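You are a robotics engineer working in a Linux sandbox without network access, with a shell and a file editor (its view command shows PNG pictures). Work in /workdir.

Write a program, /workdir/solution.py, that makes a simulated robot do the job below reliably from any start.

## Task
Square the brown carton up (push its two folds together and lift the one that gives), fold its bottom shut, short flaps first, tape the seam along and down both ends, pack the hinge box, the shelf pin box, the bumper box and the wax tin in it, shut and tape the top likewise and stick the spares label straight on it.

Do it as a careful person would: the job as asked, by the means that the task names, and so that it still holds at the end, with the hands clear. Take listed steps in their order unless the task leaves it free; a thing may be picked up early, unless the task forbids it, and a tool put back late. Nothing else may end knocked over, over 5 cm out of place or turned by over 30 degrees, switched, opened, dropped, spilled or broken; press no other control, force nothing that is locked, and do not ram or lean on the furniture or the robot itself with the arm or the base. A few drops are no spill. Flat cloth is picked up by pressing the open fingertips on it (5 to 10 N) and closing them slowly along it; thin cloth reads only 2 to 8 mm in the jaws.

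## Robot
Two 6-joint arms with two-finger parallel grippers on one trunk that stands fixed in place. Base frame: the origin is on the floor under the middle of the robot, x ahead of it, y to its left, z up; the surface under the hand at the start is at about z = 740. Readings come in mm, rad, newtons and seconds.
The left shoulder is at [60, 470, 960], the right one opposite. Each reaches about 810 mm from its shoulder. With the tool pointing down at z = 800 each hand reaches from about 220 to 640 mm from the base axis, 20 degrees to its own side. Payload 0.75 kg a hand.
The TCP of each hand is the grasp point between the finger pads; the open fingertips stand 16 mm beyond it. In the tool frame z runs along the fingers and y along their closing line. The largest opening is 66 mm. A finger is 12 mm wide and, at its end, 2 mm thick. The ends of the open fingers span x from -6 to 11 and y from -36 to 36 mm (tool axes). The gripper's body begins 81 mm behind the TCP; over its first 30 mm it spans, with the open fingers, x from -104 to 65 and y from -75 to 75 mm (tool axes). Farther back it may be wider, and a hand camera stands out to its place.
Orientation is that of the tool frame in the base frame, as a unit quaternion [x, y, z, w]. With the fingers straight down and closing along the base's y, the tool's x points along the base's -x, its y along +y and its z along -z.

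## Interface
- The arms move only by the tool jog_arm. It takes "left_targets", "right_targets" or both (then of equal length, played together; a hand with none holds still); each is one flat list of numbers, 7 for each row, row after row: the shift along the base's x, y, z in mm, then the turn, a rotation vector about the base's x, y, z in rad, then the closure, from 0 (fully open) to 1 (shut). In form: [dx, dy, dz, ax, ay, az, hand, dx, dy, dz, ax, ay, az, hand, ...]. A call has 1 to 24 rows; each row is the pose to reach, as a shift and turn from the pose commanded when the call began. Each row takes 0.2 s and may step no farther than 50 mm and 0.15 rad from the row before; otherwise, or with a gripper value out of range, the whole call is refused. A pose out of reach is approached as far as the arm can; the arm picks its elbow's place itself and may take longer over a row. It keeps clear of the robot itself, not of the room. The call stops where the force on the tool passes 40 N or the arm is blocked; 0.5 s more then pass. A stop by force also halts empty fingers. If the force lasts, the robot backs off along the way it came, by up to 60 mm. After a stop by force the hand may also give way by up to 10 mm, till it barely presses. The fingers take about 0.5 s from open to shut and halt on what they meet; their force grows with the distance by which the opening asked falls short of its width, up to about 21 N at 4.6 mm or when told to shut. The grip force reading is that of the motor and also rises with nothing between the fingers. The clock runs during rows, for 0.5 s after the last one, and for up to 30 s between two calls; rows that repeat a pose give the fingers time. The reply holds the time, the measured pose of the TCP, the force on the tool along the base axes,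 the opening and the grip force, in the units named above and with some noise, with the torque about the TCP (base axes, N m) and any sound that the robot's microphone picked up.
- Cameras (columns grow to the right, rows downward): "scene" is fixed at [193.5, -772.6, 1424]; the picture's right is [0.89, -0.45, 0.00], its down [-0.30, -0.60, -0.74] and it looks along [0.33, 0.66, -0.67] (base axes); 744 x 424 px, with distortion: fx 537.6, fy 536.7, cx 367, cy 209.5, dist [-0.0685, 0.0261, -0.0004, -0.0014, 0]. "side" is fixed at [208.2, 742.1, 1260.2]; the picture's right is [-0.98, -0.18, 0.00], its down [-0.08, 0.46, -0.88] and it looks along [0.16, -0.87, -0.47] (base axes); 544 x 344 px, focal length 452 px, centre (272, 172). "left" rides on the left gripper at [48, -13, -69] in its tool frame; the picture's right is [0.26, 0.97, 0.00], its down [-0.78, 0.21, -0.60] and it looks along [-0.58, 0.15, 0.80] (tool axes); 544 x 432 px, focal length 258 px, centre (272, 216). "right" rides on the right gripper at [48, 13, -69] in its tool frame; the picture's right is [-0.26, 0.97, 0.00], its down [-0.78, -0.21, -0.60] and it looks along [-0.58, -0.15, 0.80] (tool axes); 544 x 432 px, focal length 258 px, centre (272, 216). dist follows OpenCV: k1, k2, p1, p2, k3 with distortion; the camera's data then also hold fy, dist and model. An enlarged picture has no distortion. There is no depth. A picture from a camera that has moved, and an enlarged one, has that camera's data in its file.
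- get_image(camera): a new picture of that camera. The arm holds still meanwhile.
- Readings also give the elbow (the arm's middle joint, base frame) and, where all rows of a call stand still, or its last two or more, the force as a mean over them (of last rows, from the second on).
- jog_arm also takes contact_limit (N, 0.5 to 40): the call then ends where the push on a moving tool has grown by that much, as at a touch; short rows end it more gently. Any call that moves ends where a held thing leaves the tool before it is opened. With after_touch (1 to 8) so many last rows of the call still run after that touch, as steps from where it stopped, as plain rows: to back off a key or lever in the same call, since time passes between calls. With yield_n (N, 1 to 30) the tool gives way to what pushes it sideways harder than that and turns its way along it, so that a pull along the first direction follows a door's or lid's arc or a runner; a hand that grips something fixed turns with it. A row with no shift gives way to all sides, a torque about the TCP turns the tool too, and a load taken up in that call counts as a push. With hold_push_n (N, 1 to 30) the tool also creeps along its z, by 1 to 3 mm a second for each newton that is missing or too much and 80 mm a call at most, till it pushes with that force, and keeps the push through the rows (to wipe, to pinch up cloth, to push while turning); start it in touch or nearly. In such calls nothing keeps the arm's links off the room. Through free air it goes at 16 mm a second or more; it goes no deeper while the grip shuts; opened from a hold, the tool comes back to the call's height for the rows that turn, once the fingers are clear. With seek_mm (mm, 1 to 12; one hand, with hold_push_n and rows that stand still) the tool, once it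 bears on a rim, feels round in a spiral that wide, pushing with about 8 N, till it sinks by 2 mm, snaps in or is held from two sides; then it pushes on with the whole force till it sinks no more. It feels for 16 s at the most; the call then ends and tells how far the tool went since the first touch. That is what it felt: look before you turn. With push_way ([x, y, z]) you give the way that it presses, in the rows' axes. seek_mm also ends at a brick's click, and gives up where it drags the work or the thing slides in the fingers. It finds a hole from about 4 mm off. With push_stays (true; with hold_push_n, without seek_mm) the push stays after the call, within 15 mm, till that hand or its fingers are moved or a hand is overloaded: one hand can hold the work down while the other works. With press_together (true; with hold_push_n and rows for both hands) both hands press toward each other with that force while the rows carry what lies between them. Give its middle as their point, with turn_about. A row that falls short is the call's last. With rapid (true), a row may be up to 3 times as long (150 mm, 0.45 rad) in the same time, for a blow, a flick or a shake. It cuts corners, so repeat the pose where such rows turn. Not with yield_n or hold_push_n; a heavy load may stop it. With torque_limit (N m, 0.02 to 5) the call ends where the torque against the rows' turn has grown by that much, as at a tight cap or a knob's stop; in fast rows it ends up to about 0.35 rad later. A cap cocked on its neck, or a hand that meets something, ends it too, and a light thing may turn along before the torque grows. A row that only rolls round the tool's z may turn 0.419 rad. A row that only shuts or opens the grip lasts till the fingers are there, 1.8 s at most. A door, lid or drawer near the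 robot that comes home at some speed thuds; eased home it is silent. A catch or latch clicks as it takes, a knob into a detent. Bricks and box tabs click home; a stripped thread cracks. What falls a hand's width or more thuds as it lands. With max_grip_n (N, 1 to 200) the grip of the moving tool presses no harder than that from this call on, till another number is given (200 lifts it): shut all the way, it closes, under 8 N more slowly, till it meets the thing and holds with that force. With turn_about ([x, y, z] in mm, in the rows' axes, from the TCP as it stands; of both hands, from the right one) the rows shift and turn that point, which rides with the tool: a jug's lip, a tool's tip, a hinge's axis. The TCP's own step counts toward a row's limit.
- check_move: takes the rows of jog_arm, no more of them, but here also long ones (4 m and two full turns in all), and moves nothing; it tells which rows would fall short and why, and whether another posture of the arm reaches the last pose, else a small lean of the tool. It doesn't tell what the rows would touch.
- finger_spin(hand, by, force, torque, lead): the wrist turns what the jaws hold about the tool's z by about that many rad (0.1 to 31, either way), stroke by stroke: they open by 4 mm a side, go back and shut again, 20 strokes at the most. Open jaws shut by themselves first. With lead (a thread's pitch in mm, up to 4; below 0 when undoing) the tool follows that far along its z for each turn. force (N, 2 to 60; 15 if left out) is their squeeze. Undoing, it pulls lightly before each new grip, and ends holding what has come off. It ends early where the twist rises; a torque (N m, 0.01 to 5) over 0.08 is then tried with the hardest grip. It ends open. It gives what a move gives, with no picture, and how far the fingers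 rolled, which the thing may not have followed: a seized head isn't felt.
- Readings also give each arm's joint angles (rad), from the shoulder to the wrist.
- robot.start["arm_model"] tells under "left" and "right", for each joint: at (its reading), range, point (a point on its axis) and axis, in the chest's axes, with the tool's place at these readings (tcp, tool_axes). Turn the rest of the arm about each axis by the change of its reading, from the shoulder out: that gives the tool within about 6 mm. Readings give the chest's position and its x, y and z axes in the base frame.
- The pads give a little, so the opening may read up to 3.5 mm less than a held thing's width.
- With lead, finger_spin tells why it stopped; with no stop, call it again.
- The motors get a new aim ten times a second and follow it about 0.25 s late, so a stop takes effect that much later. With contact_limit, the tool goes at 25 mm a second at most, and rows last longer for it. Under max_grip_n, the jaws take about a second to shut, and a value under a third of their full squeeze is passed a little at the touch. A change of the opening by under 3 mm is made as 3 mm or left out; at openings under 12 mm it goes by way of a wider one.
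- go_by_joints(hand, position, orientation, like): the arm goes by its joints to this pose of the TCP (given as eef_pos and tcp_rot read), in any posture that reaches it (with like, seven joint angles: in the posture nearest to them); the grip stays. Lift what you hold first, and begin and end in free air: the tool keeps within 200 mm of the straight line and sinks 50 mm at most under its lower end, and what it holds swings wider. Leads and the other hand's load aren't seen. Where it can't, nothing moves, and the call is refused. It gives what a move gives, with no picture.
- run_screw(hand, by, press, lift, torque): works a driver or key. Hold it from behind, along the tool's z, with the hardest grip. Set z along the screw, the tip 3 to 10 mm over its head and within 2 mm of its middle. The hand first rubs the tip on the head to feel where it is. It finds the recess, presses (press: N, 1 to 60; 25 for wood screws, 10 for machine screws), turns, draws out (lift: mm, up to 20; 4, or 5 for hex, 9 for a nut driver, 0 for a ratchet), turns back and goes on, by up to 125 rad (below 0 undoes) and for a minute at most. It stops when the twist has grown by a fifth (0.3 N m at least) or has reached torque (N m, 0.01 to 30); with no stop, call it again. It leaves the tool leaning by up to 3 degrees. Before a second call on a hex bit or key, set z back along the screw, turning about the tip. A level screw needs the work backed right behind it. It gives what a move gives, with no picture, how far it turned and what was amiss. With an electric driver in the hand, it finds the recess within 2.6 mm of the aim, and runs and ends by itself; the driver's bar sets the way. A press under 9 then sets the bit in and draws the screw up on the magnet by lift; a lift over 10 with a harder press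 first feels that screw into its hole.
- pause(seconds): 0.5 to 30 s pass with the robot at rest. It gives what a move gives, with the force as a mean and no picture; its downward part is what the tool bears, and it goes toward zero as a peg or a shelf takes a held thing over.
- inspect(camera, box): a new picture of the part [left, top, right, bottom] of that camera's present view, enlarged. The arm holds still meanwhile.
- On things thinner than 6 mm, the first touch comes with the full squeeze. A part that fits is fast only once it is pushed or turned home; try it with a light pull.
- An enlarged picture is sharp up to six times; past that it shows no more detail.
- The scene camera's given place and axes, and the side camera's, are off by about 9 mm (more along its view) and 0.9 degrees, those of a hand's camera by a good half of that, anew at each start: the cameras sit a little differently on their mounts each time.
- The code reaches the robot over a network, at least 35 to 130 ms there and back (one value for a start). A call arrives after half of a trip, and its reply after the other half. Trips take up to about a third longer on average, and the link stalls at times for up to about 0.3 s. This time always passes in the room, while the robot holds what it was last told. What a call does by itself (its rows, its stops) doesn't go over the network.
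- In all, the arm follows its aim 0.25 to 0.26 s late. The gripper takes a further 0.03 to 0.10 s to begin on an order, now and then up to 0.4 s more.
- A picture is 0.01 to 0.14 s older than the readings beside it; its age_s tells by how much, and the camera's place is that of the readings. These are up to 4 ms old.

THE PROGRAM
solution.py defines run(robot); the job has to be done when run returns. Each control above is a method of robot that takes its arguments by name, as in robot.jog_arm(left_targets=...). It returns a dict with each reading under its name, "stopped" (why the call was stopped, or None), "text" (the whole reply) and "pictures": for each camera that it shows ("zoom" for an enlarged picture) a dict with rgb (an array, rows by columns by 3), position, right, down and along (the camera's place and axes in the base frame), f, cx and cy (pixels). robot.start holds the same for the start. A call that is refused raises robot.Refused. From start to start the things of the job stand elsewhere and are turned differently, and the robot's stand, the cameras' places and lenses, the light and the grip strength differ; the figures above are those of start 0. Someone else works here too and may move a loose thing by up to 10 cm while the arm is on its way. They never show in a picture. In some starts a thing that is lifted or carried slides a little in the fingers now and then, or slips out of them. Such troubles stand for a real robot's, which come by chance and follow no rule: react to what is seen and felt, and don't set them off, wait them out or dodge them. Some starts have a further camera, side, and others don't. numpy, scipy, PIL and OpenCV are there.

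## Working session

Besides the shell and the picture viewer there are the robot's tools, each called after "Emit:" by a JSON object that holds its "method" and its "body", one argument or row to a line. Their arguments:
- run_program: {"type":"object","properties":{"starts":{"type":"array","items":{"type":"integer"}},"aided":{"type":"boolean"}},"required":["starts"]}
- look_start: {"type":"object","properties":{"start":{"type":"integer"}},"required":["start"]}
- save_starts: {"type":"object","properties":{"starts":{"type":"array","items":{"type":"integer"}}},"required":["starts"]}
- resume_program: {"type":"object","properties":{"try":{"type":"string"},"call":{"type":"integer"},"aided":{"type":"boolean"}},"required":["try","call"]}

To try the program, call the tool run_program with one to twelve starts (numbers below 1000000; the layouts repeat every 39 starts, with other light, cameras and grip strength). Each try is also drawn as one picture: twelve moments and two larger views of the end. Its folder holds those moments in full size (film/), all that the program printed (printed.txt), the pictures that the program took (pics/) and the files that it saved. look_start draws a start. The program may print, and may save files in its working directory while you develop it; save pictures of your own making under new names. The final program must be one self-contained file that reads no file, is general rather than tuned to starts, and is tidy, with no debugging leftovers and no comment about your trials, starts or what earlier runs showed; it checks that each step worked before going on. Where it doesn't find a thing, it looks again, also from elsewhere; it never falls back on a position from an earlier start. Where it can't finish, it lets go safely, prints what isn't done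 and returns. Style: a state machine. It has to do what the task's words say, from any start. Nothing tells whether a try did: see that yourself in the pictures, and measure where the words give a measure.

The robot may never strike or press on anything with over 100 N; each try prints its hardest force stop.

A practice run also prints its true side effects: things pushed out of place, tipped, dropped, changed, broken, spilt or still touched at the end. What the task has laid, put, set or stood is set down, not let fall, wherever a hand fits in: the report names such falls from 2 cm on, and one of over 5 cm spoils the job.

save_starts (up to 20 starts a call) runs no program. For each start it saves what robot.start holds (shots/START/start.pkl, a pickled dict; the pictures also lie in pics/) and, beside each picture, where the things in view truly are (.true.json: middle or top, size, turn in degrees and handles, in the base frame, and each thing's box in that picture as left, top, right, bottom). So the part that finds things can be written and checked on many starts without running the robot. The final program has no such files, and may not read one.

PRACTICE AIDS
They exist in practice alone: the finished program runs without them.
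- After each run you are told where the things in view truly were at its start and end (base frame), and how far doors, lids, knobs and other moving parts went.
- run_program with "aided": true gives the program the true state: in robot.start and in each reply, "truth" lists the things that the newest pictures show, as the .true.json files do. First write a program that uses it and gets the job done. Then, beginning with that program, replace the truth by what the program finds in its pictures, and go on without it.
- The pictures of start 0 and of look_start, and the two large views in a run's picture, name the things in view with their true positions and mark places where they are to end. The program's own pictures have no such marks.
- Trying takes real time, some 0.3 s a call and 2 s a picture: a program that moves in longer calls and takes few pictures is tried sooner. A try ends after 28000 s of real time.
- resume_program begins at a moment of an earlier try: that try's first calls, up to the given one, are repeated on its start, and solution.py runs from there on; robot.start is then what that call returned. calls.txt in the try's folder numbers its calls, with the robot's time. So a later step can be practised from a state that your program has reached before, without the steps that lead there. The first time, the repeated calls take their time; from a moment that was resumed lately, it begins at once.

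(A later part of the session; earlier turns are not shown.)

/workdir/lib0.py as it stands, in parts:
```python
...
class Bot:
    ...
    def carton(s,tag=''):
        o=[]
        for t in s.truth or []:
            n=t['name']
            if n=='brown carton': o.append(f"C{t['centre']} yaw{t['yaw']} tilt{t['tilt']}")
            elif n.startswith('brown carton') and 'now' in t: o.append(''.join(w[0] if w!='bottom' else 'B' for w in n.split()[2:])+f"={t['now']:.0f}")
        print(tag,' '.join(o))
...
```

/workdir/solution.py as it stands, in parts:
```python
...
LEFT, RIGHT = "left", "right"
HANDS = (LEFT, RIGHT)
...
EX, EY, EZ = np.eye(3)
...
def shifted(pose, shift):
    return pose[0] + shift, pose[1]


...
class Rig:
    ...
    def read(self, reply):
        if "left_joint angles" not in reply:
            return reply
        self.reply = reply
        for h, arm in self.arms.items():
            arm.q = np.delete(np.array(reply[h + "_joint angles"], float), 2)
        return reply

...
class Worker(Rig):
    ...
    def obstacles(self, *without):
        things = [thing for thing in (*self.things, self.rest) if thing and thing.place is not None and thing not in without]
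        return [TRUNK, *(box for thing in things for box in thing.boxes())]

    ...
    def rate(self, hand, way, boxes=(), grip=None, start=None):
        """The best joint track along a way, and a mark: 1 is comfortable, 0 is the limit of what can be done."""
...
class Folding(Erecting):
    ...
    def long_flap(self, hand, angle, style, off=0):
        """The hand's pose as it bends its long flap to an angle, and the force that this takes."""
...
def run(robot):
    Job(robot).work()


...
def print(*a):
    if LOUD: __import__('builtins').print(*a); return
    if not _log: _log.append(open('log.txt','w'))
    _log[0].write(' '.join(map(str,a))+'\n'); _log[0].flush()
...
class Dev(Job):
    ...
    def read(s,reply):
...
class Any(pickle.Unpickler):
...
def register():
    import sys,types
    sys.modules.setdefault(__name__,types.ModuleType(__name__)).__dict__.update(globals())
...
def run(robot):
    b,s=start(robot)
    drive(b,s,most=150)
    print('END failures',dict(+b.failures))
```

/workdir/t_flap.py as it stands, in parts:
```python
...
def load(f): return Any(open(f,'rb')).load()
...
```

```bash
cd /workdir && cat src/a_core.py
```

```text
"""Set a flat carton up, pack it, tape it and label it, with two arms and their hand cameras.

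The arms are first calibrated from pictures of the table, and the things are found in the same pictures.
A state machine (`Job`) then looks at the carton after every step and picks the step that it needs next:

    clear, drag, crack, square, stand                   make room, square the carton up, stand it bottom up
    fold_short, fold_long, hold_seam, check_seam        shut the end that is up and hold it shut
    fetch_gun, lay_tape, return_gun, spin               tape it, half a seam at a time
    roll, stand, flare, relay, pack                     turn the carton over and pack the goods
    fetch_label, stick_label, finish                    after the top has been shut and taped likewise
    recover, seek, topple, tow_gun, put_back, see_goods after a step that did not work

Lengths are in mm, forces in N, joint angles in rad and other angles in degrees. A pose is (position, axes).
"""

import copy
import itertools
from collections import Counter, namedtuple
from contextlib import suppress

import cv2
import numpy as np
from scipy.spatial.transform import Rotation

LEFT, RIGHT = "left", "right"
HANDS = (LEFT, RIGHT)
SIDE = {LEFT: 1, RIGHT: -1}
TABLE = 740.0


class Failure(Exception):
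    """A step did not work."""


class Stopped(Failure):
    """The robot ended a move by itself: it met something, or lost what it held."""


# ------------------------------------------------------------------ geometry

def vec(*values):
    return np.array(values, float)


EX, EY, EZ = np.eye(3)
ZERO = np.zeros(3)
DOWN = np.diag([-1.0, 1.0, -1.0])


def unit(v):
    return np.asarray(v, float) / np.linalg.norm(v)


def turn(rotvec):
    return cv2.Rodrigues(np.asarray(rotvec, float))[0]


def turn_of(matrix):
    return Rotation.from_matrix(matrix).as_rotvec()


def rx(degrees):
    return turn(EX * np.radians(degrees))


def ry(degrees):
    return turn(EY * np.radians(degrees))


def rz(degrees):
    return turn(EZ * np.radians(degrees))


def frame(z, y):
    """Axes with this z and a y as near as can be to the given one."""
    z = unit(z)
    y = unit(y - z * np.dot(y, z))
    return np.column_stack([np.cross(y, z), y, z])


def heading(v):
    return np.degrees(np.arctan2(v[1], v[0]))


def wrap(angle, period=2 * np.pi):
    return (angle + period / 2) % period - period / 2


def blend(a, b, k):
    """The pose at the share k of the way from pose a to pose b."""
    return a[0] + k * (b[0] - a[0]), turn(k * turn_of(b[1] @ a[1].T)) @ a[1]


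def apart(a, b):
    """Distance and angle between two poses."""
    return np.linalg.norm(a[0] - b[0]), np.arccos(np.clip((np.trace(a[1].T @ b[1]) - 1) / 2, -1, 1))


def dense(way):
    """A way of poses with more poses in between."""
    poses = way[:1]
    for a, b in zip(way, way[1:]):
        distance, angle = apart(a, b)
        poses += [blend(a, b, k) for k in np.linspace(0, 1, 2 + int(max(distance / 35, angle / 0.25)))[1:]]
    return poses


def shifted(pose, shift):
    return pose[0] + shift, pose[1]


def lean(back, degrees):
    """Tool axes that lean from upright toward a level direction, with the camera underneath."""
    return frame(-EZ - np.tan(np.radians(degrees)) * back, np.cross(back, EZ))


def tip_at(point, R, x=10.0, y=0.0):
    """The pose with these axes that brings a point of the fingertips' plane to a place."""
    return point - R @ vec(x, y, 16), R


def eye(target, distance, azimuth, tilt, roll=0):
    """The pose from which a hand's camera sees a target from this side, past the fingertips."""
    sight = lean(rz(azimuth) @ EX, tilt) @ rz(roll)
    R = sight @ ry(22)
    return target - distance * sight[:, 2] - R @ vec(48, 0, -69), R


def held(pose, hold):
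    """Where the hand is if a thing has this pose; hold is the hand's pose in the thing's frame."""
    return pose[0] + pose[1] @ hold[0], pose[1] @ hold[1]


def closure(opening):
    return float(np.clip(1 - opening / 66, 0, 1))


def inverse(pose):
    return -pose[1].T @ pose[0], pose[1].T


# ---------------------------------------------------------------------- arms

class Arm:
    """Kinematics, calibration and servo model of one arm.

    Joint vectors are motor readings. The robot's rows refer to the nominal
    chain; `pose` and `solve` refer to the calibrated one."""

    UPPER, FORE, HAND = np.hypot(60, 300), 300.0, 199.7
    LIMITS = np.array([[-3.05, -1.81, 0.55, -3.05, -1.83, -3.05], [3.05, 1.22, 2.89, 3.05, 2.19, 3.05]])
    STIFFNESS = vec(65, 400, 400, 70, 120, 50)
    SAG = vec(0, 0.0023, 0.0023, 0.013, 0.009, 0.006)
    STICTION = vec(0.004, 0.009, 0.007, 0.004, 0.002, 0.004)
    TOOL = np.array([[0.0, 0, 1], [0, 1, 0], [-1, 0, 0]])

    def __init__(self, hand):
        self.hand = hand
        self.sense = -SIDE[hand]
        self.shoulder = vec(60, 470 * SIDE[hand], 960)
        self.errors = np.zeros(18)  # joint offsets, base shift and tilt, camera shift and tilt
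        self.q = self.command = self.goal = None
        self.slip = np.zeros(6)
        self.grip = 0.0
        self.load = ZERO
        self.carried = np.zeros((0, 3))  # points on what the hand holds
        self.table_tone = None

    @property
    def aim(self):
        return self.pose(self.goal)

    def unload(self):
        self.load, self.carried = ZERO, np.zeros((0, 3))

    def chain(self, q):
        """Nominal TCP, tool axes, and each joint's point and axis."""
        s = self.sense
        points, axes, at, R = [], [], self.shoulder, np.eye(3)
        links = ((s * EZ, q[0], ZERO), (EY, q[1], vec(60, 0, 300)), (EY, q[2] - np.pi / 2, self.FORE * EX),
                 (s * EX, q[3], ZERO), (EY, q[4], ZERO), (s * EX, q[5], self.HAND * EX))
        for axis, angle, link in links:
            points.append(at)
            axes.append(R @ axis)
            R = R @ turn(axis * angle)
            at = at + R @ link
        return at, R @ self.TOOL, np.array(points), np.array(axes)

    def pose(self, q=None, errors=None):
        e = self.errors if errors is None else errors
        p, R = self.chain((self.q if q is None else q) + e[:6])[:2]
        tilt = turn(e[9:12])
        return self.shoulder + e[6:9] + tilt @ (p - self.shoulder), tilt @ R

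    def solutions(self, p, R):
        """The two wrist postures for a pose; none if it is out of reach."""
        tilt = turn(self.errors[9:12])
        R = tilt.T @ R
        w = tilt.T @ (p - self.shoulder - self.errors[6:9]) - R[:, 2] * self.HAND
        cos_elbow = (w @ w - self.UPPER ** 2 - self.FORE ** 2) / (2 * self.UPPER * self.FORE)
        if abs(cos_elbow) > 1:
            return []
        elbow, bend, waist = np.arccos(cos_elbow), np.arctan2(60, 300), np.arctan2(w[1], w[0])
        lift = (np.arctan2(np.hypot(w[0], w[1]), w[2]) - bend
                - np.arctan2(self.FORE * np.sin(elbow), self.UPPER + self.FORE * np.cos(elbow)))
        M = (turn(EZ * waist) @ turn(EY * (lift + elbow + bend - np.pi / 2))).T @ R @ self.TOOL.T
        s = self.sense
        return [wrap(vec(s * waist, lift, elbow + bend, s * np.arctan2(k * M[1, 0], -k * M[2, 0]),
                         k * np.arccos(np.clip(M[0, 0], -1, 1)), s * np.arctan2(k * M[0, 1], k * M[0, 2]))
                     - self.errors[:6]) for k in (1, -1)]

    def track(self, poses, q):
        """Joint angles along poses, going on from q without a jump; None if out of reach."""
        out = []
        for p, R in poses:
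            options = [q + wrap(s - q) for s in self.solutions(p, R)]
            if not options:
                return None
            q = min(options, key=lambda s: np.abs(s - q).sum())
            out.append(q)
        return np.array(out)

    def margin(self, Q):
        """How far a joint track stays from the joint limits and from the straight wrist."""
        if Q is None:
            return -9.0
        Q = np.atleast_2d(Q)
        return min((Q - self.LIMITS[0]).min(), (self.LIMITS[1] - Q).min(), (Q[:, 4] * np.sign(Q[0, 4])).min() - 0.1)

    def between(self, postures):
        """A joint track through postures, in steps that fit into a row each."""
        track = [postures[0]]
        for a, b in zip(postures, postures[1:]):
            poses = [self.chain(q)[:2] for q in np.linspace(a, b, 7)]
            rows = max(6 * max(d / 42, angle / 0.135) for d, angle in map(apart, poses, poses[1:]))
            track += list(np.linspace(a, b, int(max(rows, np.abs(b - a).max() / 0.2)) + 2)[1:])
        return np.array(track)

    def lead(self, q, force=ZERO):
        """How far the command must run ahead of q against gravity and friction, and to exert a force."""
        p, R, points, axes = self.chain(q)
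        elbow, wrist = points[2], points[3]
        masses = ((0.8, (self.shoulder + elbow) / 2, 2), (0.9, (elbow + wrist) / 2, 3), (0.3, wrist, 3),
                  (0.75, p + R @ vec(-15, 0, -110), 6))
        weight = sum(9.81e-3 * m * np.cross(axes, c - points)[:, 2] * (np.arange(6) < n) for m, c, n in masses)
        push = np.cross(axes, p - points) @ (force + self.load) / 1000
        return self.SAG * weight + self.STICTION * self.slip + push / self.STIFFNESS


class Rig:
    """The robot in the calibrated frame."""

    def __init__(self, robot):
        self.robot = robot
        self.arms = {h: Arm(h) for h in HANDS}
        self.reply = None
        self.read(robot.start)
        for arm in self.arms.values():
            self.rebase(arm)

    def read(self, reply):
        if "left_joint angles" not in reply:
            return reply
        self.reply = reply
        for h, arm in self.arms.items():
            arm.q = np.delete(np.array(reply[h + "_joint angles"], float), 2)
        return reply

    @staticmethod
    def rebase(arm):
        """The hand is free: what it was told follows from where it is."""
        arm.command = arm.q + arm.lead(arm.q)
        arm.goal = arm.q

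    def pose(self, hand):
        return self.arms[hand].pose()

    def force(self, hand):
        return np.array(self.reply[hand + "_wrist_force"], float)

    def opening(self, hand):
        return self.reply[hand + "_opening"]

    def play(self, commands, **options):
        """Send joint commands, equally many for each hand."""
        poses = {h: [self.arms[h].chain(q)[:2] for q in [self.arms[h].command, *Q]] for h, Q in commands.items()}
        limit = 2.9 if options.get("rapid") else 0.97
        rows = {h: [] for h in commands}
        for i in range(len(next(iter(commands.values())))):
            gaps = [apart(P[i], P[i + 1]) for P in poses.values()]
            n = max(1, int(np.ceil(max(max(d / 50, a / 0.15) for d, a in gaps) / limit)))
            for h, P in poses.items():
                rows[h] += [blend(P[i], P[i + 1], k / n) for k in range(1, n + 1)]
        origin = {h: P[0] for h, P in poses.items()}
        for first in range(0, len(next(iter(rows.values()))), 24):
            targets = {}
            for h, P in rows.items():
                p0, R0 = origin[h]
                part = P[first:first + 24]
                targets[h + "_targets"] = [float(x) for p, R in part
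                                           for x in (*(p - p0), *turn_of(R @ R0.T), self.arms[h].grip)]
                origin[h] = part[-1]
            stopped = self.read(self.robot.jog_arm(**targets, **options))["stopped"]
            if stopped:
                for h in commands:
                    self.arms[h].command = self.arms[h].goal = self.arms[h].q
                raise Stopped(stopped)
        for h, Q in commands.items():
            self.arms[h].command = Q[-1]

    def follow(self, tracks, forces=None, free=True, rest=1, **options):
        """Run joint tracks. forces: what each hand is to exert, one vector or one for each point of its track."""
        commands = {}
        for h, Q in tracks.items():
            arm = self.arms[h]
            F = np.broadcast_to((forces or {}).get(h, ZERO), (len(Q), 3))
            last, out = arm.goal if forces and h in forces else arm.q, []
            for q, f in zip(Q, F):
                arm.slip, last = np.clip(arm.slip + (q - last) / 0.002, -1, 1), q
                out.append(q + arm.lead(q, f))
            commands[h] = out + out[-1:] * rest
        self.play(commands, **options)
        for h, Q in tracks.items():
            if free and not forces:
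                self.rebase(self.arms[h])
            self.arms[h].goal = Q[-1]

    def move(self, ways, step=35.0, forces=None, **options):
        """Move in straight lines through waypoints (pose lists of equal length), the hands in step.

        forces: for each hand one vector, or one for the start and one for each waypoint."""
        ways = {h: [self.arms[h].aim, *way] for h, way in ways.items()}
        shares = []
        for i in range(len(next(iter(ways.values()))) - 1):
            gaps = [apart(way[i], way[i + 1]) for way in ways.values()]
            n = max(1, int(np.ceil(max(max(d / step, a / min(0.13, step / 150)) for d, a in gaps))))
            shares += [(i, k / n) for k in range(1, n + 1)]
        tracks, pushes = {}, {}
        for h, way in ways.items():
            arm = self.arms[h]
            tracks[h] = arm.track([blend(way[i], way[i + 1], k) for i, k in shares], arm.q)
            if tracks[h] is None or (tracks[h] < arm.LIMITS[0] - 0.02).any() or (tracks[h] > arm.LIMITS[1] + 0.02).any():
                raise Failure(f"the {h} arm cannot reach {np.round(way[-1][0])}")
            if forces and h in forces:
                F = np.broadcast_to(forces[h], (len(way), 3))
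                pushes[h] = np.array([F[i] + k * (F[i + 1] - F[i]) for i, k in shares])
        self.follow(tracks, pushes, **options)
        for h in ways.keys() - pushes.keys():
            if apart(self.pose(h), ways[h][-1])[0] > 35:
                raise Failure(f"the {h} hand is held up")

    def place(self, goals, within=2.0, tries=2, **options):
        """Bring free hands to poses and correct what is left."""
        for _ in range(tries + 1):
            self.move({h: [goal] for h, goal in goals.items()}, **options)
            gaps = {h: apart(self.pose(h), goal) for h, goal in goals.items()}
            goals = {h: goal for h, goal in goals.items() if gaps[h][0] > within or gaps[h][1] > within / 100}
            if not goals:
                return

    def feel(self, hand, goal, step):
        """Move to a goal, unless the hand touches something. The joints' friction can pass for a touch, so that must come twice."""
        for last in (False, False, True):
            before = self.pose(hand)
            try:
                return self.move({hand: [goal]}, step, contact_limit=14)
            except Stopped as stop:
                if last or "force" not in str(stop) or apart(before, self.pose(hand))[0] < 4:
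                    raise

    def lift_off(self, shifts, step=15):
        """Stop pressing, so that nothing is dragged along, and then move the hands by shifts from where they are."""
        for h in shifts:
            self.arms[h].goal = self.arms[h].q
        self.move({h: [shifted(self.pose(h), shift) for shift in (ZERO, *way)] for h, way in shifts.items()}, step)

    def sweep(self, routes):
        """Go by the joints through postures, which is for free air only; a straight wrist is passed in one quick row."""
        for _ in range(3):
            for h, arm in ((h, self.arms[h]) for h in routes):
                route = [arm.q, *routes[h]]
                while flips := [i for i in range(1, len(route)) if route[i - 1][4] * route[i][4] < 0]:
                    before, after = route[flips[0] - 1:flips[0] + 1]
                    near = before + (after - before) * before[4] / (before[4] - after[4])
                    near[4] = 0.21 * np.sign(before[4])
                    self.interpolate({h: [*route[1:flips[0]], near]})
                    self.follow({h: [arm.q - 2 * near[4] * np.eye(6)[4]]}, rapid=True)
                    route = [after, *route[flips[0]:]]
                routes[h] = route[1:]
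            self.interpolate(routes)
            routes = {h: route[-1:] for h, route in routes.items() if np.abs(self.arms[h].q - route[-1]).max() > 0.25}
            if not routes:
                return
        raise Failure("an arm did not get to its posture")

    def interpolate(self, routes):
        tracks = {h: self.arms[h].between([self.arms[h].q, *route])[1:] for h, route in routes.items()}
        rows = max(map(len, tracks.values()))
        self.follow({h: Q[np.minimum(np.arange(rows), len(Q) - 1)] for h, Q in tracks.items()})

    def grip(self, closures, **options):
        for h, closure in closures.items():
            self.arms[h].grip = closure
        self.play({h: [self.arms[h].command] * 2 for h in closures}, **options)
```

```bash
cd /workdir && cat > t17.py <<'EOF'
import sys; sys.argv=['x']
exec(open('solution.py').read().split('def run(robot):\n    b,s')[0])
register()
for ck in ('148_start236/ck_539','148_start238/ck_578'):
    n,state,d=Any(open('runs/%s.pkl'%ck,'rb')).load()
    b=Dev.__new__(Dev); b.__dict__.update(d)
    print(ck,state,'station',b.station,'front',b.table.front,b.carton.place,b.carton.long,'feeder',b.feeder.place,'gun',b.gun.place)
    first=min(b.carton.long.min()-12,-56)
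    angles = np.linspace(first, 90, int((90 - first) / 7.5) + 1)
    def ways(style):
        return {h: [shifted(b.long_flap(h, first, style, 20)[0], 60 * EZ), b.long_flap(h, first, style, 12)[0],
                    *(b.long_flap(h, a, style)[0] for a in (*angles[::3], 90))] for h in HANDS}
    for style in [(far, slant, skew) for skew in (28, 15,0,40) for slant in (55, 63, 45,70) for far in (RIGHT, LEFT)]:
        W=ways(style)
        print(style,[(h,round(b.rate(h,W[h],(),.85)[0],2),round(b.rate(h,W[h],b.obstacles(b.carton),.85)[0],2)) for h in HANDS])
EOF
python3 t17.py
```

```text
148_start236/ck_539 recover station [ 385. -155.] front 278.0 [ 389.5 -150.5    3.8] [-41. -41.] feeder [670.  161.2 -27. ] gun [ 515.8 -483.4  349.1]
('right', 55, 28) [('left', np.float64(0.55), np.float64(0.55)), ('right', -9.0, -9.0)]
('left', 55, 28) [('left', -9.0, -9.0), ('right', np.float64(0.14), np.float64(0.14))]
('right', 63, 28) [('left', np.float64(-0.29), np.float64(-0.29)), ('right', -9.0, -9.0)]
('left', 63, 28) [('left', -9.0, -9.0), ('right', np.float64(0.36), np.float64(0.36))]
('right', 45, 28) [('left', np.float64(0.96), np.float64(0.96)), ('right', -9.0, -9.0)]
('left', 45, 28) [('left', -9.0, -9.0), ('right', np.float64(-4.68), np.float64(-4.68))]
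('right', 70, 28) [('left', np.float64(0.96), np.float64(0.96)), ('right', -9.0, -9.0)]
('left', 70, 28) [('left', -9.0, -9.0), ('right', np.float64(0.09), np.float64(0.09))]
('right', 55, 15) [('left', np.float64(-0.04), np.float64(-0.04)), ('right', np.float64(-0.76), np.float64(-0.76))]
('left', 55, 15) [('left', -9.0, -9.0), ('right', np.float64(0.95), np.float64(0.95))]
('right', 63, 15) [('left', np.float64(-0.31), np.float64(-0.31)), ('right', np.float64(-0.29), np.float64(-0.29))]
('left', 63, 15) [('left', -9.0, -9.0), ('right', np.float64(0.68), np.float64(0.68))]
('right', 45, 15) [('left', np.float64(0.97), np.float64(0.97)), ('right', -9.0, -9.0)]
('left', 45, 15) [('left', -9.0, -9.0), ('right', np.float64(0.97), np.float64(0.97))]
('right', 70, 15) [('left', np.float64(0.97), np.float64(0.97)), ('right', np.float64(-0.06), np.float64(-0.06))]
('left', 70, 15) [('left', -9.0, -9.0), ('right', np.float64(0.43), np.float64(0.43))]
('right', 55, 0) [('left', np.float64(0.6), np.float64(0.6)), ('right', np.float64(0.97), np.float64(0.97))]
('left', 55, 0) [('left', -9.0, -9.0), ('right', np.float64(0.96), np.float64(0.96))]
('right', 63, 0) [('left', np.float64(-0.04), np.float64(-0.04)), ('right', np.float64(0.97), np.float64(0.97))]
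('left', 63, 0) [('left', -9.0, -9.0), ('right', np.float64(0.96), np.float64(0.96))]
('right', 45, 0) [('left', np.float64(0.98), np.float64(0.98)), ('right', np.float64(0.97), np.float64(0.97))]
('left', 45, 0) [('left', -9.0, -9.0), ('right', np.float64(0.97), np.float64(0.97))]
('right', 70, 0) [('left', np.float64(0.95), np.float64(0.95)), ('right', np.float64(0.96), np.float64(0.96))]
('left', 70, 0) [('left', -9.0, -9.0), ('right', np.float64(0.96), np.float64(0.96))]
('right', 55, 40) [('left', np.float64(0.65), np.float64(0.65)), ('right', -9.0, -9.0)]
('left', 55, 40) [('left', -9.0, -9.0), ('right', np.float64(0.56), np.float64(0.56))]
('right', 63, 40) [('left', np.float64(-2.77), np.float64(-2.77)), ('right', -9.0, -9.0)]
('left', 63, 40) [('left', -9.0, -9.0), ('right', np.float64(0.5), np.float64(0.5))]
('right', 45, 40) [('left', np.float64(0.96), np.float64(0.96)), ('right', -9.0, -9.0)]
('left', 45, 40) [('left', -9.0, -9.0), ('right', np.float64(0.08), np.float64(0.08))]
('right', 70, 40) [('left', np.float64(0.95), np.float64(0.95)), ('right', -9.0, -9.0)]
('left', 70, 40) [('left', -9.0, -9.0), ('right', np.float64(0.25), np.float64(0.25))]
148_start238/ck_578 recover station [ 381. -155.] front 271.0 [ 386.5 -160.5    3.2] [-49. -49.] feeder [675.2  87.6  -9. ] gun [ 501.3 -547.7   11.4]
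('right', 55, 28) [('left', np.float64(0.47), np.float64(0.47)), ('right', -9.0, -9.0)]
('left', 55, 28) [('left', -9.0, -9.0), ('right', np.float64(0.03), np.float64(0.03))]
('right', 63, 28) [('left', np.float64(-2.45), np.float64(-2.45)), ('right', -9.0, -9.0)]
('left', 63, 28) [('left', -9.0, -9.0), ('right', np.float64(0.1), np.float64(0.1))]
('right', 45, 28) [('left', np.float64(0.96), np.float64(0.96)), ('right', -9.0, -9.0)]
('left', 45, 28) [('left', -9.0, -9.0), ('right', np.float64(-4.93), np.float64(-4.93))]
('right', 70, 28) [('left', np.float64(0.96), np.float64(0.56)), ('right', -9.0, -9.0)]
('left', 70, 28) [('left', -9.0, -9.0), ('right', np.float64(-0.17), np.float64(-0.17))]
('right', 55, 15) [('left', np.float64(-0.2), np.float64(-0.2)), ('right', np.float64(-0.05), np.float64(-0.05))]
('left', 55, 15) [('left', -9.0, -9.0), ('right', np.float64(0.8), np.float64(0.8))]
('right', 63, 15) [('left', np.float64(-0.2), np.float64(-0.2)), ('right', np.float64(0.25), np.float64(0.25))]
('left', 63, 15) [('left', -9.0, -9.0), ('right', np.float64(0.4), np.float64(0.4))]
('right', 45, 15) [('left', np.float64(0.97), np.float64(0.97)), ('right', np.float64(-0.71), np.float64(-0.71))]
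('left', 45, 15) [('left', -9.0, -9.0), ('right', np.float64(0.97), np.float64(0.97))]
('right', 70, 15) [('left', np.float64(0.97), np.float64(0.57)), ('right', np.float64(0.4), np.float64(0.4))]
('left', 70, 15) [('left', -9.0, -9.0), ('right', np.float64(0.12), np.float64(0.12))]
('right', 55, 0) [('left', np.float64(0.63), np.float64(0.63)), ('right', np.float64(0.97), np.float64(0.97))]
('left', 55, 0) [('left', -9.0, -9.0), ('right', np.float64(0.96), np.float64(0.96))]
('right', 63, 0) [('left', np.float64(-0.01), np.float64(-0.01)), ('right', np.float64(0.97), np.float64(0.97))]
('left', 63, 0) [('left', -9.0, -9.0), ('right', np.float64(0.96), np.float64(0.96))]
('right', 45, 0) [('left', np.float64(0.98), np.float64(0.98)), ('right', np.float64(0.97), np.float64(0.97))]
('left', 45, 0) [('left', -9.0, -9.0), ('right', np.float64(0.97), np.float64(0.97))]
('right', 70, 0) [('left', np.float64(0.95), np.float64(0.46)), ('right', np.float64(0.96), np.float64(0.96))]
('left', 70, 0) [('left', -9.0, -9.0), ('right', np.float64(0.93), np.float64(0.87))]
('right', 55, 40) [('left', np.float64(0.47), np.float64(0.47)), ('right', -9.0, -9.0)]
('left', 55, 40) [('left', -9.0, -9.0), ('right', np.float64(0.7), np.float64(0.7))]
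('right', 63, 40) [('left', np.float64(-2.46), np.float64(-2.46)), ('right', -9.0, -9.0)]
('left', 63, 40) [('left', -9.0, -9.0), ('right', np.float64(0.28), np.float64(0.28))]
('right', 45, 40) [('left', np.float64(0.96), np.float64(0.96)), ('right', -9.0, -9.0)]
('left', 45, 40) [('left', -9.0, -9.0), ('right', np.float64(-4.95), np.float64(-4.95))]
('right', 70, 40) [('left', np.float64(0.95), np.float64(0.57)), ('right', -9.0, -9.0)]
('left', 70, 40) [('left', -9.0, -9.0), ('right', np.float64(0.05), np.float64(0.05))]
```

```bash
cd /workdir && cat src/h_tape.py src/i_pack.py src/j_label.py
```

```text
# --------------------------------------------------------------------- taping

class Taping(Folding):
    """The states that lay the tape. A strip runs up the right wall and past the middle of the seam."""

    GUN_WAYS = tuple(itertools.product((0, 4, -4, 8, -8), (0, 8, 16, 24)))  # how far the hand is twisted and leans back

    def hold_seam(self):
        """Set the left hand astride the seam."""
        way = [self.on_seam(LEFT, 0, 85, 70), self.on_seam(LEFT, 0, 55, 8), self.on_seam(LEFT, 0, 55)]
        self.travel(self.choose([0], lambda _: {LEFT: way})[1], 0)
        self.place({LEFT: way[1]}, 3)
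        self.move({LEFT: way[2:]}, 4, {LEFT: [ZERO, -18 * EZ]})
        return self.check_seam

    def gun_swings(self, place, hold, back):
        """The hand's way as the gun is tipped up on its nose at a place. A hand that leans back has less far to reach."""
        nose, way = held(self.gun.pose(place), (Gun.NOSE, np.eye(3))), []
        pivot = hold[:3] + self.gun.hand(hold)[1] @ Gun.PIVOT
        about = rz(180 * self.gun.upturned)
        for swing, rise in np.linspace((back, 0), (hold[3], min(hold[3] - back, 73)), 5):
            tipped = held(nose, (-ry(rise) @ Gun.NOSE, ry(rise)))
            way.append(held(held(tipped, self.gun.hand((*pivot, swing))), (-about @ Gun.PIVOT, about)))
        return way

    def check_seam(self):
        self.see_carton([RIGHT])
        if self.carton.long.min() < 82:
            raise Failure("the long flaps are not held down")
        return self.fetch_gun

    def fetch_gun(self):
        """Take the gun by its handle. Gripped lightly, its nose stays down as it is lifted, so it swings in the jaws.

        An upturned gun is drawn up by the handle's end till it hangs, and can then be laid down on its other side."""
        gun, arm = self.gun, self.arms[RIGHT]
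        hold = Gun.HANGING if gun.upturned else Gun.HOLD

        def way(option):
            twist, back = option
            poses = self.gun_swings(gun.place, hold + (0, 0, 0, 1), back)
            poses = [shifted(poses[0], 150 * EZ), shifted(poses[0], 50 * EZ), *poses, shifted(poses[-1], 60 * EZ)]
            return [(p, rz(twist) @ R) for p, R in poses]

        if gun.astray and all(self.rate(RIGHT, way(option), self.obstacles(gun), 0.1)[0] < 0 for option in self.GUN_WAYS):
            return self.tow_gun
        for _ in range(3):
            option, postures = self.choose(self.GUN_WAYS, lambda option: {RIGHT: way(option)}, self.obstacles(gun), 0.1)
            self.travel(postures, 0.1)
            if self.confirm(gun, self.view(RIGHT)):
                break
        else:
            raise Failure("the tape gun does not stay in its place")
        self.reach(RIGHT, gun, lambda: way(option))
        *swing, up = way(option)[3:]
        self.grip({RIGHT: 1}, max_grip_n=11)
        if not self.has_gun():
            self.lost = gun
            raise Failure("the tape gun is not in the grip")
        if gun.home is None or not gun.astray and np.linalg.norm((gun.place - gun.home)[:2]) > 30:
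            gun.home = gun.place
        gun.place, gun.hold, arm.load = None, hold, 2 * EZ
        gun.overturn(False)
        self.move({RIGHT: swing}, 18)
        self.grip({RIGHT: 1}, max_grip_n=200)
        arm.load = 3 * EZ
        self.move({RIGHT: [up]}, 18)
        return self.return_gun if gun.astray else self.lay_tape

    def tow_gun(self):
        """Slide the gun under the fingertips toward its home, as the hand cannot take it where it has fallen."""
        gun = self.gun
        hub, goal = (gun.shape(*place)[1].mean(0) for place in (gun.place, gun.home))
        move = (goal - hub) * min(1, 140 / np.linalg.norm(goal - hub))

        def way(option):
            touch = tip_at(hub, lean(rz(option[1]) @ EX, option[0]), 3.5)
            return {RIGHT: [shifted(touch, 70 * EZ), touch, shifted(touch, move), shifted(touch, move + 40 * EZ)]}

        option, postures = self.choose(itertools.product((0, 12, 24), range(-180, 180, 45)), way, self.obstacles(gun), 1)
        _, touch, there, _ = way(option)[RIGHT]
        self.travel(postures, 1)
        self.place({RIGHT: shifted(touch, 8 * EZ)})
        self.slide(RIGHT, touch, there, 9)
        self.lost, gun.place = gun, gun.place + move
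        return self.seek

    def has_gun(self):
        return 16 < self.opening(RIGHT) < 27

    def check_gun(self):
        """Bring up to date how the gun sits in the jaws."""
        if not self.has_gun():
            raise Failure("the tape gun has left the grip")
        if self.gun.hold[3] < Gun.HANGING[3]:
            self.gun.refit_hold(self.view(RIGHT))
        p, R = self.gun.hand()
        self.arms[RIGHT].carried = (np.vstack([box.points(35) for box in self.gun.bulk[1:]]) - p) @ R

    def roller_at(self, y, z, slant=None, swing=0):
        """The hand's pose with the roller at y and so high over the flaps; at the wall the gun lies as level as the table allows."""
        roller = self.carton.point(0, y, 52.5 + z)
        if slant is None:
            slant = min(78, 60.2 + np.degrees(np.arcsin(np.clip((roller[2] - TABLE - 57) / 120, -1, 1))))
        R = self.carton.pose()[1] @ rx(slant) @ np.column_stack([-EZ, -EY, -EX])
        return held((roller - R @ Gun.ROLLER, R), self.gun.hand(self.gun.hold + vec(0, 0, 0, swing)))

    def press_on(self, pieces, spot_of, way, forces):
        """Press the roller on one piece after another until tape is heard to come off; returns how often it was.

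        The tries vary in force, in place and in the gun's angle, and the one that worked last comes first.
        Between them the roller is eased, as rolling under load drags the carton along."""
        tries, rips = list(zip(forces, itertools.cycle((0, 6)), (0, 0, 0, -3, 3, 0, -5, 5))), 0
        for piece in pieces:
            for force, shift, swing in tries:
                spot = spot_of(*Carton.PIECES[piece], shift, swing)
                self.move({RIGHT: [shifted(spot, -3 * way), spot, spot]}, 4, {RIGHT: np.outer((0, 0, 0.6, 1), force * way)})
                if self.heard("rip"):
                    tries.sort(key=lambda other: other != (force, shift, swing))
                    rips += 1
                    break
        return rips

    def lay_tape(self):
        carton, at, toward = self.carton, self.roller_at, self.carton.pose()[1][:, 1]
        bare = {i: piece for i, piece in enumerate(Carton.PIECES[:10]) if not self.tape[i]}
        wall, seam = {i: z for i, (_, z) in bare.items() if z}, {i: y for i, (y, z) in bare.items() if not z}
        self.check_gun()
        way = [at(-215, 30, 45), at(-175, -42), at(-136, -42), at(-136, -10), at(-112, 28, 15), at(14, 13, 15)]
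        self.travel(self.choose([0], lambda _: {RIGHT: way}, [TRUNK])[1])
        astray = (self.on_seam(LEFT, 0, 55)[0] - self.pose(LEFT)[0]) * EX
        self.move({LEFT: [shifted(self.arms[LEFT].aim, astray / 2 - 2 * EZ)]}, 2, {LEFT: -24 * EZ})
        if wall:
            self.check_gun()
            self.move({RIGHT: [at(-175, min(wall.values()))]}, 20)
            self.place({RIGHT: at(-146, min(wall.values()))})
            rips = self.press_on(wall, lambda _, z, shift, swing: at(-136, z - 2 + shift, None, swing), toward,
                                 (4.5, 4.5, 6, 6, 6, 7.5, 7.5, 7.5))
            carton.credit[list(wall)] += 0.35 + 0.7 * rips / len(wall)  # on a wall in the shade, the sound tells more than the look
            carton.place[:2] += toward[:2] * np.clip((self.pose(RIGHT)[0] - self.arms[RIGHT].aim[0]) @ toward - 1, 0, 20)
            self.move({RIGHT: [at(-152, max(wall.values()) + 5), at(-150, 0), at(-140, 30, 45)]}, 15)
        if seam:
            self.move({RIGHT: [at(min(seam.values()), 30, 15)]}, 15)
            self.check_gun()
            self.place({RIGHT: at(min(seam.values()) - 2, 21, 15)}, step=5)
            self.press_on(seam, lambda y, _, shift, swing: at(y - 2 + shift, 13, 15, swing), -EZ, (6, 7, 9, 9, 9, 13, 11, 11))
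            carton.credit[list(seam)] += 0.35
            self.move({RIGHT: [shifted(self.pose(RIGHT), 30 * EZ), at(-20, 140, 15)]}, 22)
        self.move({RIGHT: [at(-200, 100, 15)]}, 25)
        return self.return_gun

    def return_gun(self):
        """Set the gun's nose down, and lay it over on its side where it was."""
        gun, arm = self.gun, self.arms[RIGHT]
        self.check_gun()

        def way(option):
            twist, back = option
            poses = self.gun_swings(gun.home + vec(0, 0, twist), gun.hold, back)[::-1]
            return {RIGHT: [shifted(poses[0], 70 * EZ), *poses]}

        option, postures = self.choose(self.GUN_WAYS, way, [TRUNK])
        self.travel(postures)
        self.check_gun()
        self.move({RIGHT: way(option)[RIGHT][1:]}, 15, free=False)
        gun.place, gun.hold = gun.home + vec(0, 0, option[0]), None
        arm.unload()
        self.move({RIGHT: [arm.aim]}, free=False)
        self.grip({RIGHT: 0.2})
        self.move({RIGHT: [shifted(arm.aim, 150 * EZ)]})
        gun.astray = True
        self.confirm(gun, self.view(RIGHT))
        gun.astray = np.linalg.norm((gun.place - gun.home)[:2]) > 28 or abs(wrap(gun.place[2] - gun.home[2], 360)) > 20
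        self.withdraw(LEFT)
        return self.assess


# --------------------------------------------------------------------- packing

class Packing(Taping):
    """The states that pack the goods. They are stacked under the seam, clear of the short flaps as these are bent in."""

    STACK = ((15, 0), (50, 40), (-23, 40), (-20, 70))  # for each good: its x in the carton, and its height over the floor

    def slot(self, good, twist):
        """A good's pose in the stack."""
        x, z = self.STACK[self.goods.index(good)]
        return held(self.carton.pose(), (vec(x, 0, z - 48.8), rz(twist)))

    def descent(self, good, hold, twist):
        """The hand's way from over the mouth down to a good's slot."""
        p, R = self.slot(good, twist)
        return [held((vec(*p[:2], TABLE + 208), R), hold), held((p, R), hold)]

    def ascent(self, good, hold, place=None):
        """The hand's way up with a good, at last leaning toward its shoulder."""
        p, R = held(good.pose(place), hold)
        tilt = turn(0.35 * np.cross(EZ, unit((self.arms[RIGHT].shoulder - p) * (1, 1, 0))))
        return [(p, R), (p + 95 * EZ, R), (p + 220 * EZ, tilt @ R)]

    def entries(self, good):
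        """The holds and twists with which the right hand finds room in the carton, and their marks."""
        found, boxes = [], self.obstacles(good)
        for hold in self.holds(good):
            twist = heading(hold[1][:, 1] * (1, -1, 1)) + 90
            if abs(hold[1][2, 1]) < 0.05:
                found += [(self.rate(RIGHT, self.descent(good, hold, t), boxes, closure(good.size[1] + 10))[0], hold, t)
                          for t in (twist, twist + 180)]
        best = max(mark for mark, *_ in found)
        return [entry for entry in found if entry[0] > max(0, min(0.6, best - 0.2))]

    def plan_packing(self, good, entries, place, *without):
        """The mark of the best way to pack a good from a place, its hold and twist, and the posture to begin in."""
        best, boxes = (-1, None, None, None), self.obstacles(good, *without)
        for _, hold, twist in entries:
            way = [*self.approach(good, hold, place), *self.ascent(good, hold, place), self.descent(good, hold, twist)[0]]
            mark, Q = self.rate(RIGHT, way, boxes, 0)
            if mark > best[0]:
                best = mark, hold, twist, Q[0]
            if mark > 0.8:
                break
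        return best

    def relay(self):
        """With the left hand, bring the next good to where the right one can take it."""
        good = self.unpacked()[0]
        entries, wall = self.entries(good), self.carton.point(0, 124, 0)[1]

        def handovers(*without):
            places, rated = self.free_places(good, np.arange(240, 440, 25), wall + vec(85, 100, 115),
                                             [good.place[2]] if good.is_round else range(0, 360, 30), without=without), []
            for place in sorted(places, key=lambda place: np.linalg.norm(place[:2] - (280, wall)) + abs(wrap(place[2], 180)) / 2):
                rated.append((self.plan_packing(good, entries, place, *without)[0], place))
                if sum(mark > 0.7 for mark, _ in rated) >= 8:
                    break
            return [place for mark, place in sorted(rated, key=lambda item: -min(item[0], 0.7)) if mark > 0.2][:20]

        if self.transfer(LEFT, good, handovers()):
            return self.pack
        if self.make_room(good, handovers(*self.unpacked()), [Box.spanning((0, 700), (-500, wall + 45), (TABLE, TABLE + 100))]):
            return self.relay
        return self.nudge(good)

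    def pack(self):
        """Set the next good on the stack."""
        good = self.unpacked()[0]
        mark, hold, twist, posture = self.plan_packing(good, self.entries(good), good.place)
        if mark < 0.05:
            return self.relay
        self.make_way(RIGHT)
        self.travel({RIGHT: posture}, 0)
        if not self.confirm(good, self.view(RIGHT)):
            return self.pack
        self.take(RIGHT, good, hold)
        self.carry([*self.ascent(good, hold, self.carrying[3])[1:], self.descent(good, hold, twist)[0]], 25)
        over, down = self.descent(good, hold, twist)
        self.place({RIGHT: over}, 3)
        self.feel(RIGHT, shifted(down, 10 * EZ), 20)
        self.place({RIGHT: shifted(down, 8 * EZ)}, tries=1)
        self.carry([shifted(down, -EZ)], 4, free=False)
        p, R = self.slot(good, twist)
        good.foot = p[2]
        self.let_go((*p[:2], heading(R[:, 0])), [shifted(down, 45 * EZ), over])
        if not good.refit(self.look(p, 330, {RIGHT: itertools.product((-120, -90, -150), (15, 22))})):
            self.lost = good
            raise Failure(f"the {good.name} is not on the stack")
        self.stow(good)
        return self.assess

    def stow(self, good):
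        """Count a good as packed. From then on it goes where the carton goes."""
        self.packed.append(good)
        if not self.unpacked():
            self.things = [thing for thing in self.things if thing not in self.goods]


# ------------------------------------------------------------------- labelling

class Labelling(Packing):
    """The states that stick the label on a long flap, with its long side along the seam."""

    SPOTS = (50, 30, 70, 10, 90)  # how far past the middle of the flap the label's far end may lie

    def label_laid(self, spot, angle=0, up=0):
        """The label's pose on the carton, tipped up on its far end."""
        sense = 1 if self.carton.across else -1
        end = held(self.carton.pose(), (vec(-43, sense * spot, 52.5 + up), rz(90 * sense)))
        return held(end, (ry(angle) @ vec(-57, 0, 0), ry(angle)))

    def laying(self, hold, spot):
        """The left hand's way down with the label, which droops, so that its far end touches first, and off it.

        The jaws are pitched so far that the lower finger clears the carton."""
        tip, axes = hold[0] + hold[1] @ vec(3.5, 0, 16), self.label_laid(spot)[1] @ ry(18 / max(hold[1][0, 2], 0.7)) @ hold[1]
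        down = [tip_at(held(self.label_laid(spot, angle, up), (tip, axes))[0], axes, 3.5)
                for angle, up in ((36, 60), (36, 18), (36, 3), (25, 3), (12, 3), (0, 3))]
        back = -unit(axes[:, 2] * (1, 1, 0))
        return [*down, shifted(down[-1], 30 * back + 6 * EZ), shifted(down[-1], 120 * back + 80 * EZ)]

    def hover(self):
        """Hold the label over the first spot that the hand reaches well; returns the rest of the way."""
        ways = {spot: self.laying(self.label.hold, spot) for spot in self.SPOTS}
        marks = {spot: self.rate(LEFT, way, [TRUNK], start=self.arms[LEFT].q)[0] for spot, way in ways.items()}
        self.label.spot = max(ways, key=lambda spot: min(marks[spot], 0.8))
        self.place({LEFT: ways[self.label.spot][0]})
        return ways[self.label.spot][1:]

    def fetch_label(self):
        """Pinch the label by the end that stands out, and peel it off the feeder. A carton that is in the way is turned first."""
        label, feeder = self.label, self.feeder
        self.make_way(LEFT)
        views = self.look(feeder.pose()[0] + 75 * EZ, 230, {LEFT: itertools.product((150, 120, 180), (30, 40, 50))})
        if not feeder.refit(views):
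            self.find(feeder)
            return self.fetch_label
        expected = feeder.place + rz(feeder.place[2]) @ vec(-26, 0, 0)
        if not label.refit(views, [expected]) or np.abs(label.place - expected).max() > 15:
            raise Failure("the label is not on its feeder")

        def hold(skew, flip, slant=90):
            """A hand that comes from the side takes the label by its corner. Once shut, the jaws lie in its plane."""
            side = np.sin(np.radians(-skew))
            return tip_at(vec(-44 - 3 * side, 24 * side, -1), lean(rz(skew) @ -EX, slant) @ rz(90 * flip), 3.5)

        def way(option):
            p, R = held(shifted(label.pose(), Label.HEIGHT * EZ), hold(*option))
            back, behind = label.pose()[1] @ -EX, -unit(R[:, 2] * (1, 1, 0))
            shifts = (45 * behind + 70 * EZ, 38 * behind + 6 * EZ, ZERO, 13 * back + 25 * EZ, 33 * back + 70 * EZ,
                      30 * back + 30 * behind + 130 * EZ)
            return {LEFT: [(p + shift, R) for shift in shifts] + self.laying(hold(*option[:2]), 90 if self.carton.across else 10)[:2]}

        def can_lay(option):
            return any(self.rate(LEFT, self.laying(hold(*option[:2]), spot), [TRUNK])[0] > 0.4 for spot in self.SPOTS)

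        options = filter(can_lay, itertools.product(range(-30 * self.carton.across, -76, -15), (1, -1), (72, 66)))
        try:
            option, postures = self.choose(options, way, [*self.obstacles(feeder), feeder.boxes()[0]], 0.55,
                                           -0.1 if self.carton.across else 0.5)
        except Failure:
            if self.carton.across:
                raise
            return self.spin
        _, before, grasp, *away, high, _ = way(option)[LEFT]
        self.travel(postures, 0.55)
        self.place({LEFT: before})
        self.place({LEFT: grasp}, 1.5, step=15)
        if apart(self.pose(LEFT), grasp)[0] > 6:
            self.move({LEFT: [before]}, 15)
            raise Failure("the fingers do not get round the label")
        self.grip({LEFT: 1})
        label.hold = hold(*option[:2])
        self.move({LEFT: away[:1]}, 6)
        self.move({LEFT: away[1:]}, 12)
        self.move({LEFT: [high]}, 25)
        return self.stick_label

    def stick_label(self):
        """Lay the label down from its far end, let go of it, and dab it on."""
        label = self.label

        def dab(x, tilt, up=0):
            p, R = self.label_laid(label.spot)
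            return tip_at(p + R @ vec(x, 0, up), lean(R[:, 0], tilt))

        def press(x):
            self.move({RIGHT: [dab(x, tilt, 9), dab(x, tilt), dab(x, tilt)]}, 7, {RIGHT: np.outer((0, 0, -2, -6), EZ)})

        self.hover()
        views = self.look(self.label_laid(label.spot, 36, 60)[0], 260, {RIGHT: itertools.product((-90, -110, -70), (30, 38, 46))})
        if not label.refit_hold(views, self.pose(LEFT)):
            label.hold = None
            raise Failure("the label is not in the grip")
        above, *down, off, away = self.hover()
        self.place({LEFT: above})
        tilt, postures = self.choose((30, 20, 10, 0), lambda tilt: {RIGHT: [shifted(dab(42, tilt, 110), -88 * EY), dab(42, tilt, 9), dab(-48, tilt)]},
                                     self.obstacles(self.carton))
        self.travel(postures, 0.3)
        self.move({LEFT: down}, 6, free=False)
        self.place({RIGHT: dab(42, tilt, 15)})
        press(42)
        press(15)
        self.arms[LEFT].grip = 0.85
        self.move({LEFT: [shifted(down[-1], 3 * EZ), shifted(down[-1], 4 * EZ), off]}, 5, free=False)
        label.hold, label.stuck = None, True
        self.move({LEFT: [away]})
        for x in (-10, -30, -48):
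            self.move({RIGHT: [shifted(self.arms[RIGHT].aim, 9 * EZ)]}, 9, free=False)
            press(x)
        self.move({RIGHT: [dab(-48, tilt, 30), shifted(dab(-48, tilt, 110), -140 * EY)]})
        return self.assess

    def label_skew(self):
        """How far the label on the carton is turned from the seam."""
        label, (p, R) = self.label, self.label_laid(self.label.spot)
        label.foot = p[2] - Label.HEIGHT
        if not label.refit(self.look(p, 280, {RIGHT: itertools.product((-90, -120), (20, 30))}), [(*p[:2], heading(R[:, 0]))]):
            raise Failure("the label does not show on the carton")
        return wrap(label.place[2] - heading(R[:, 0]), 180)
```

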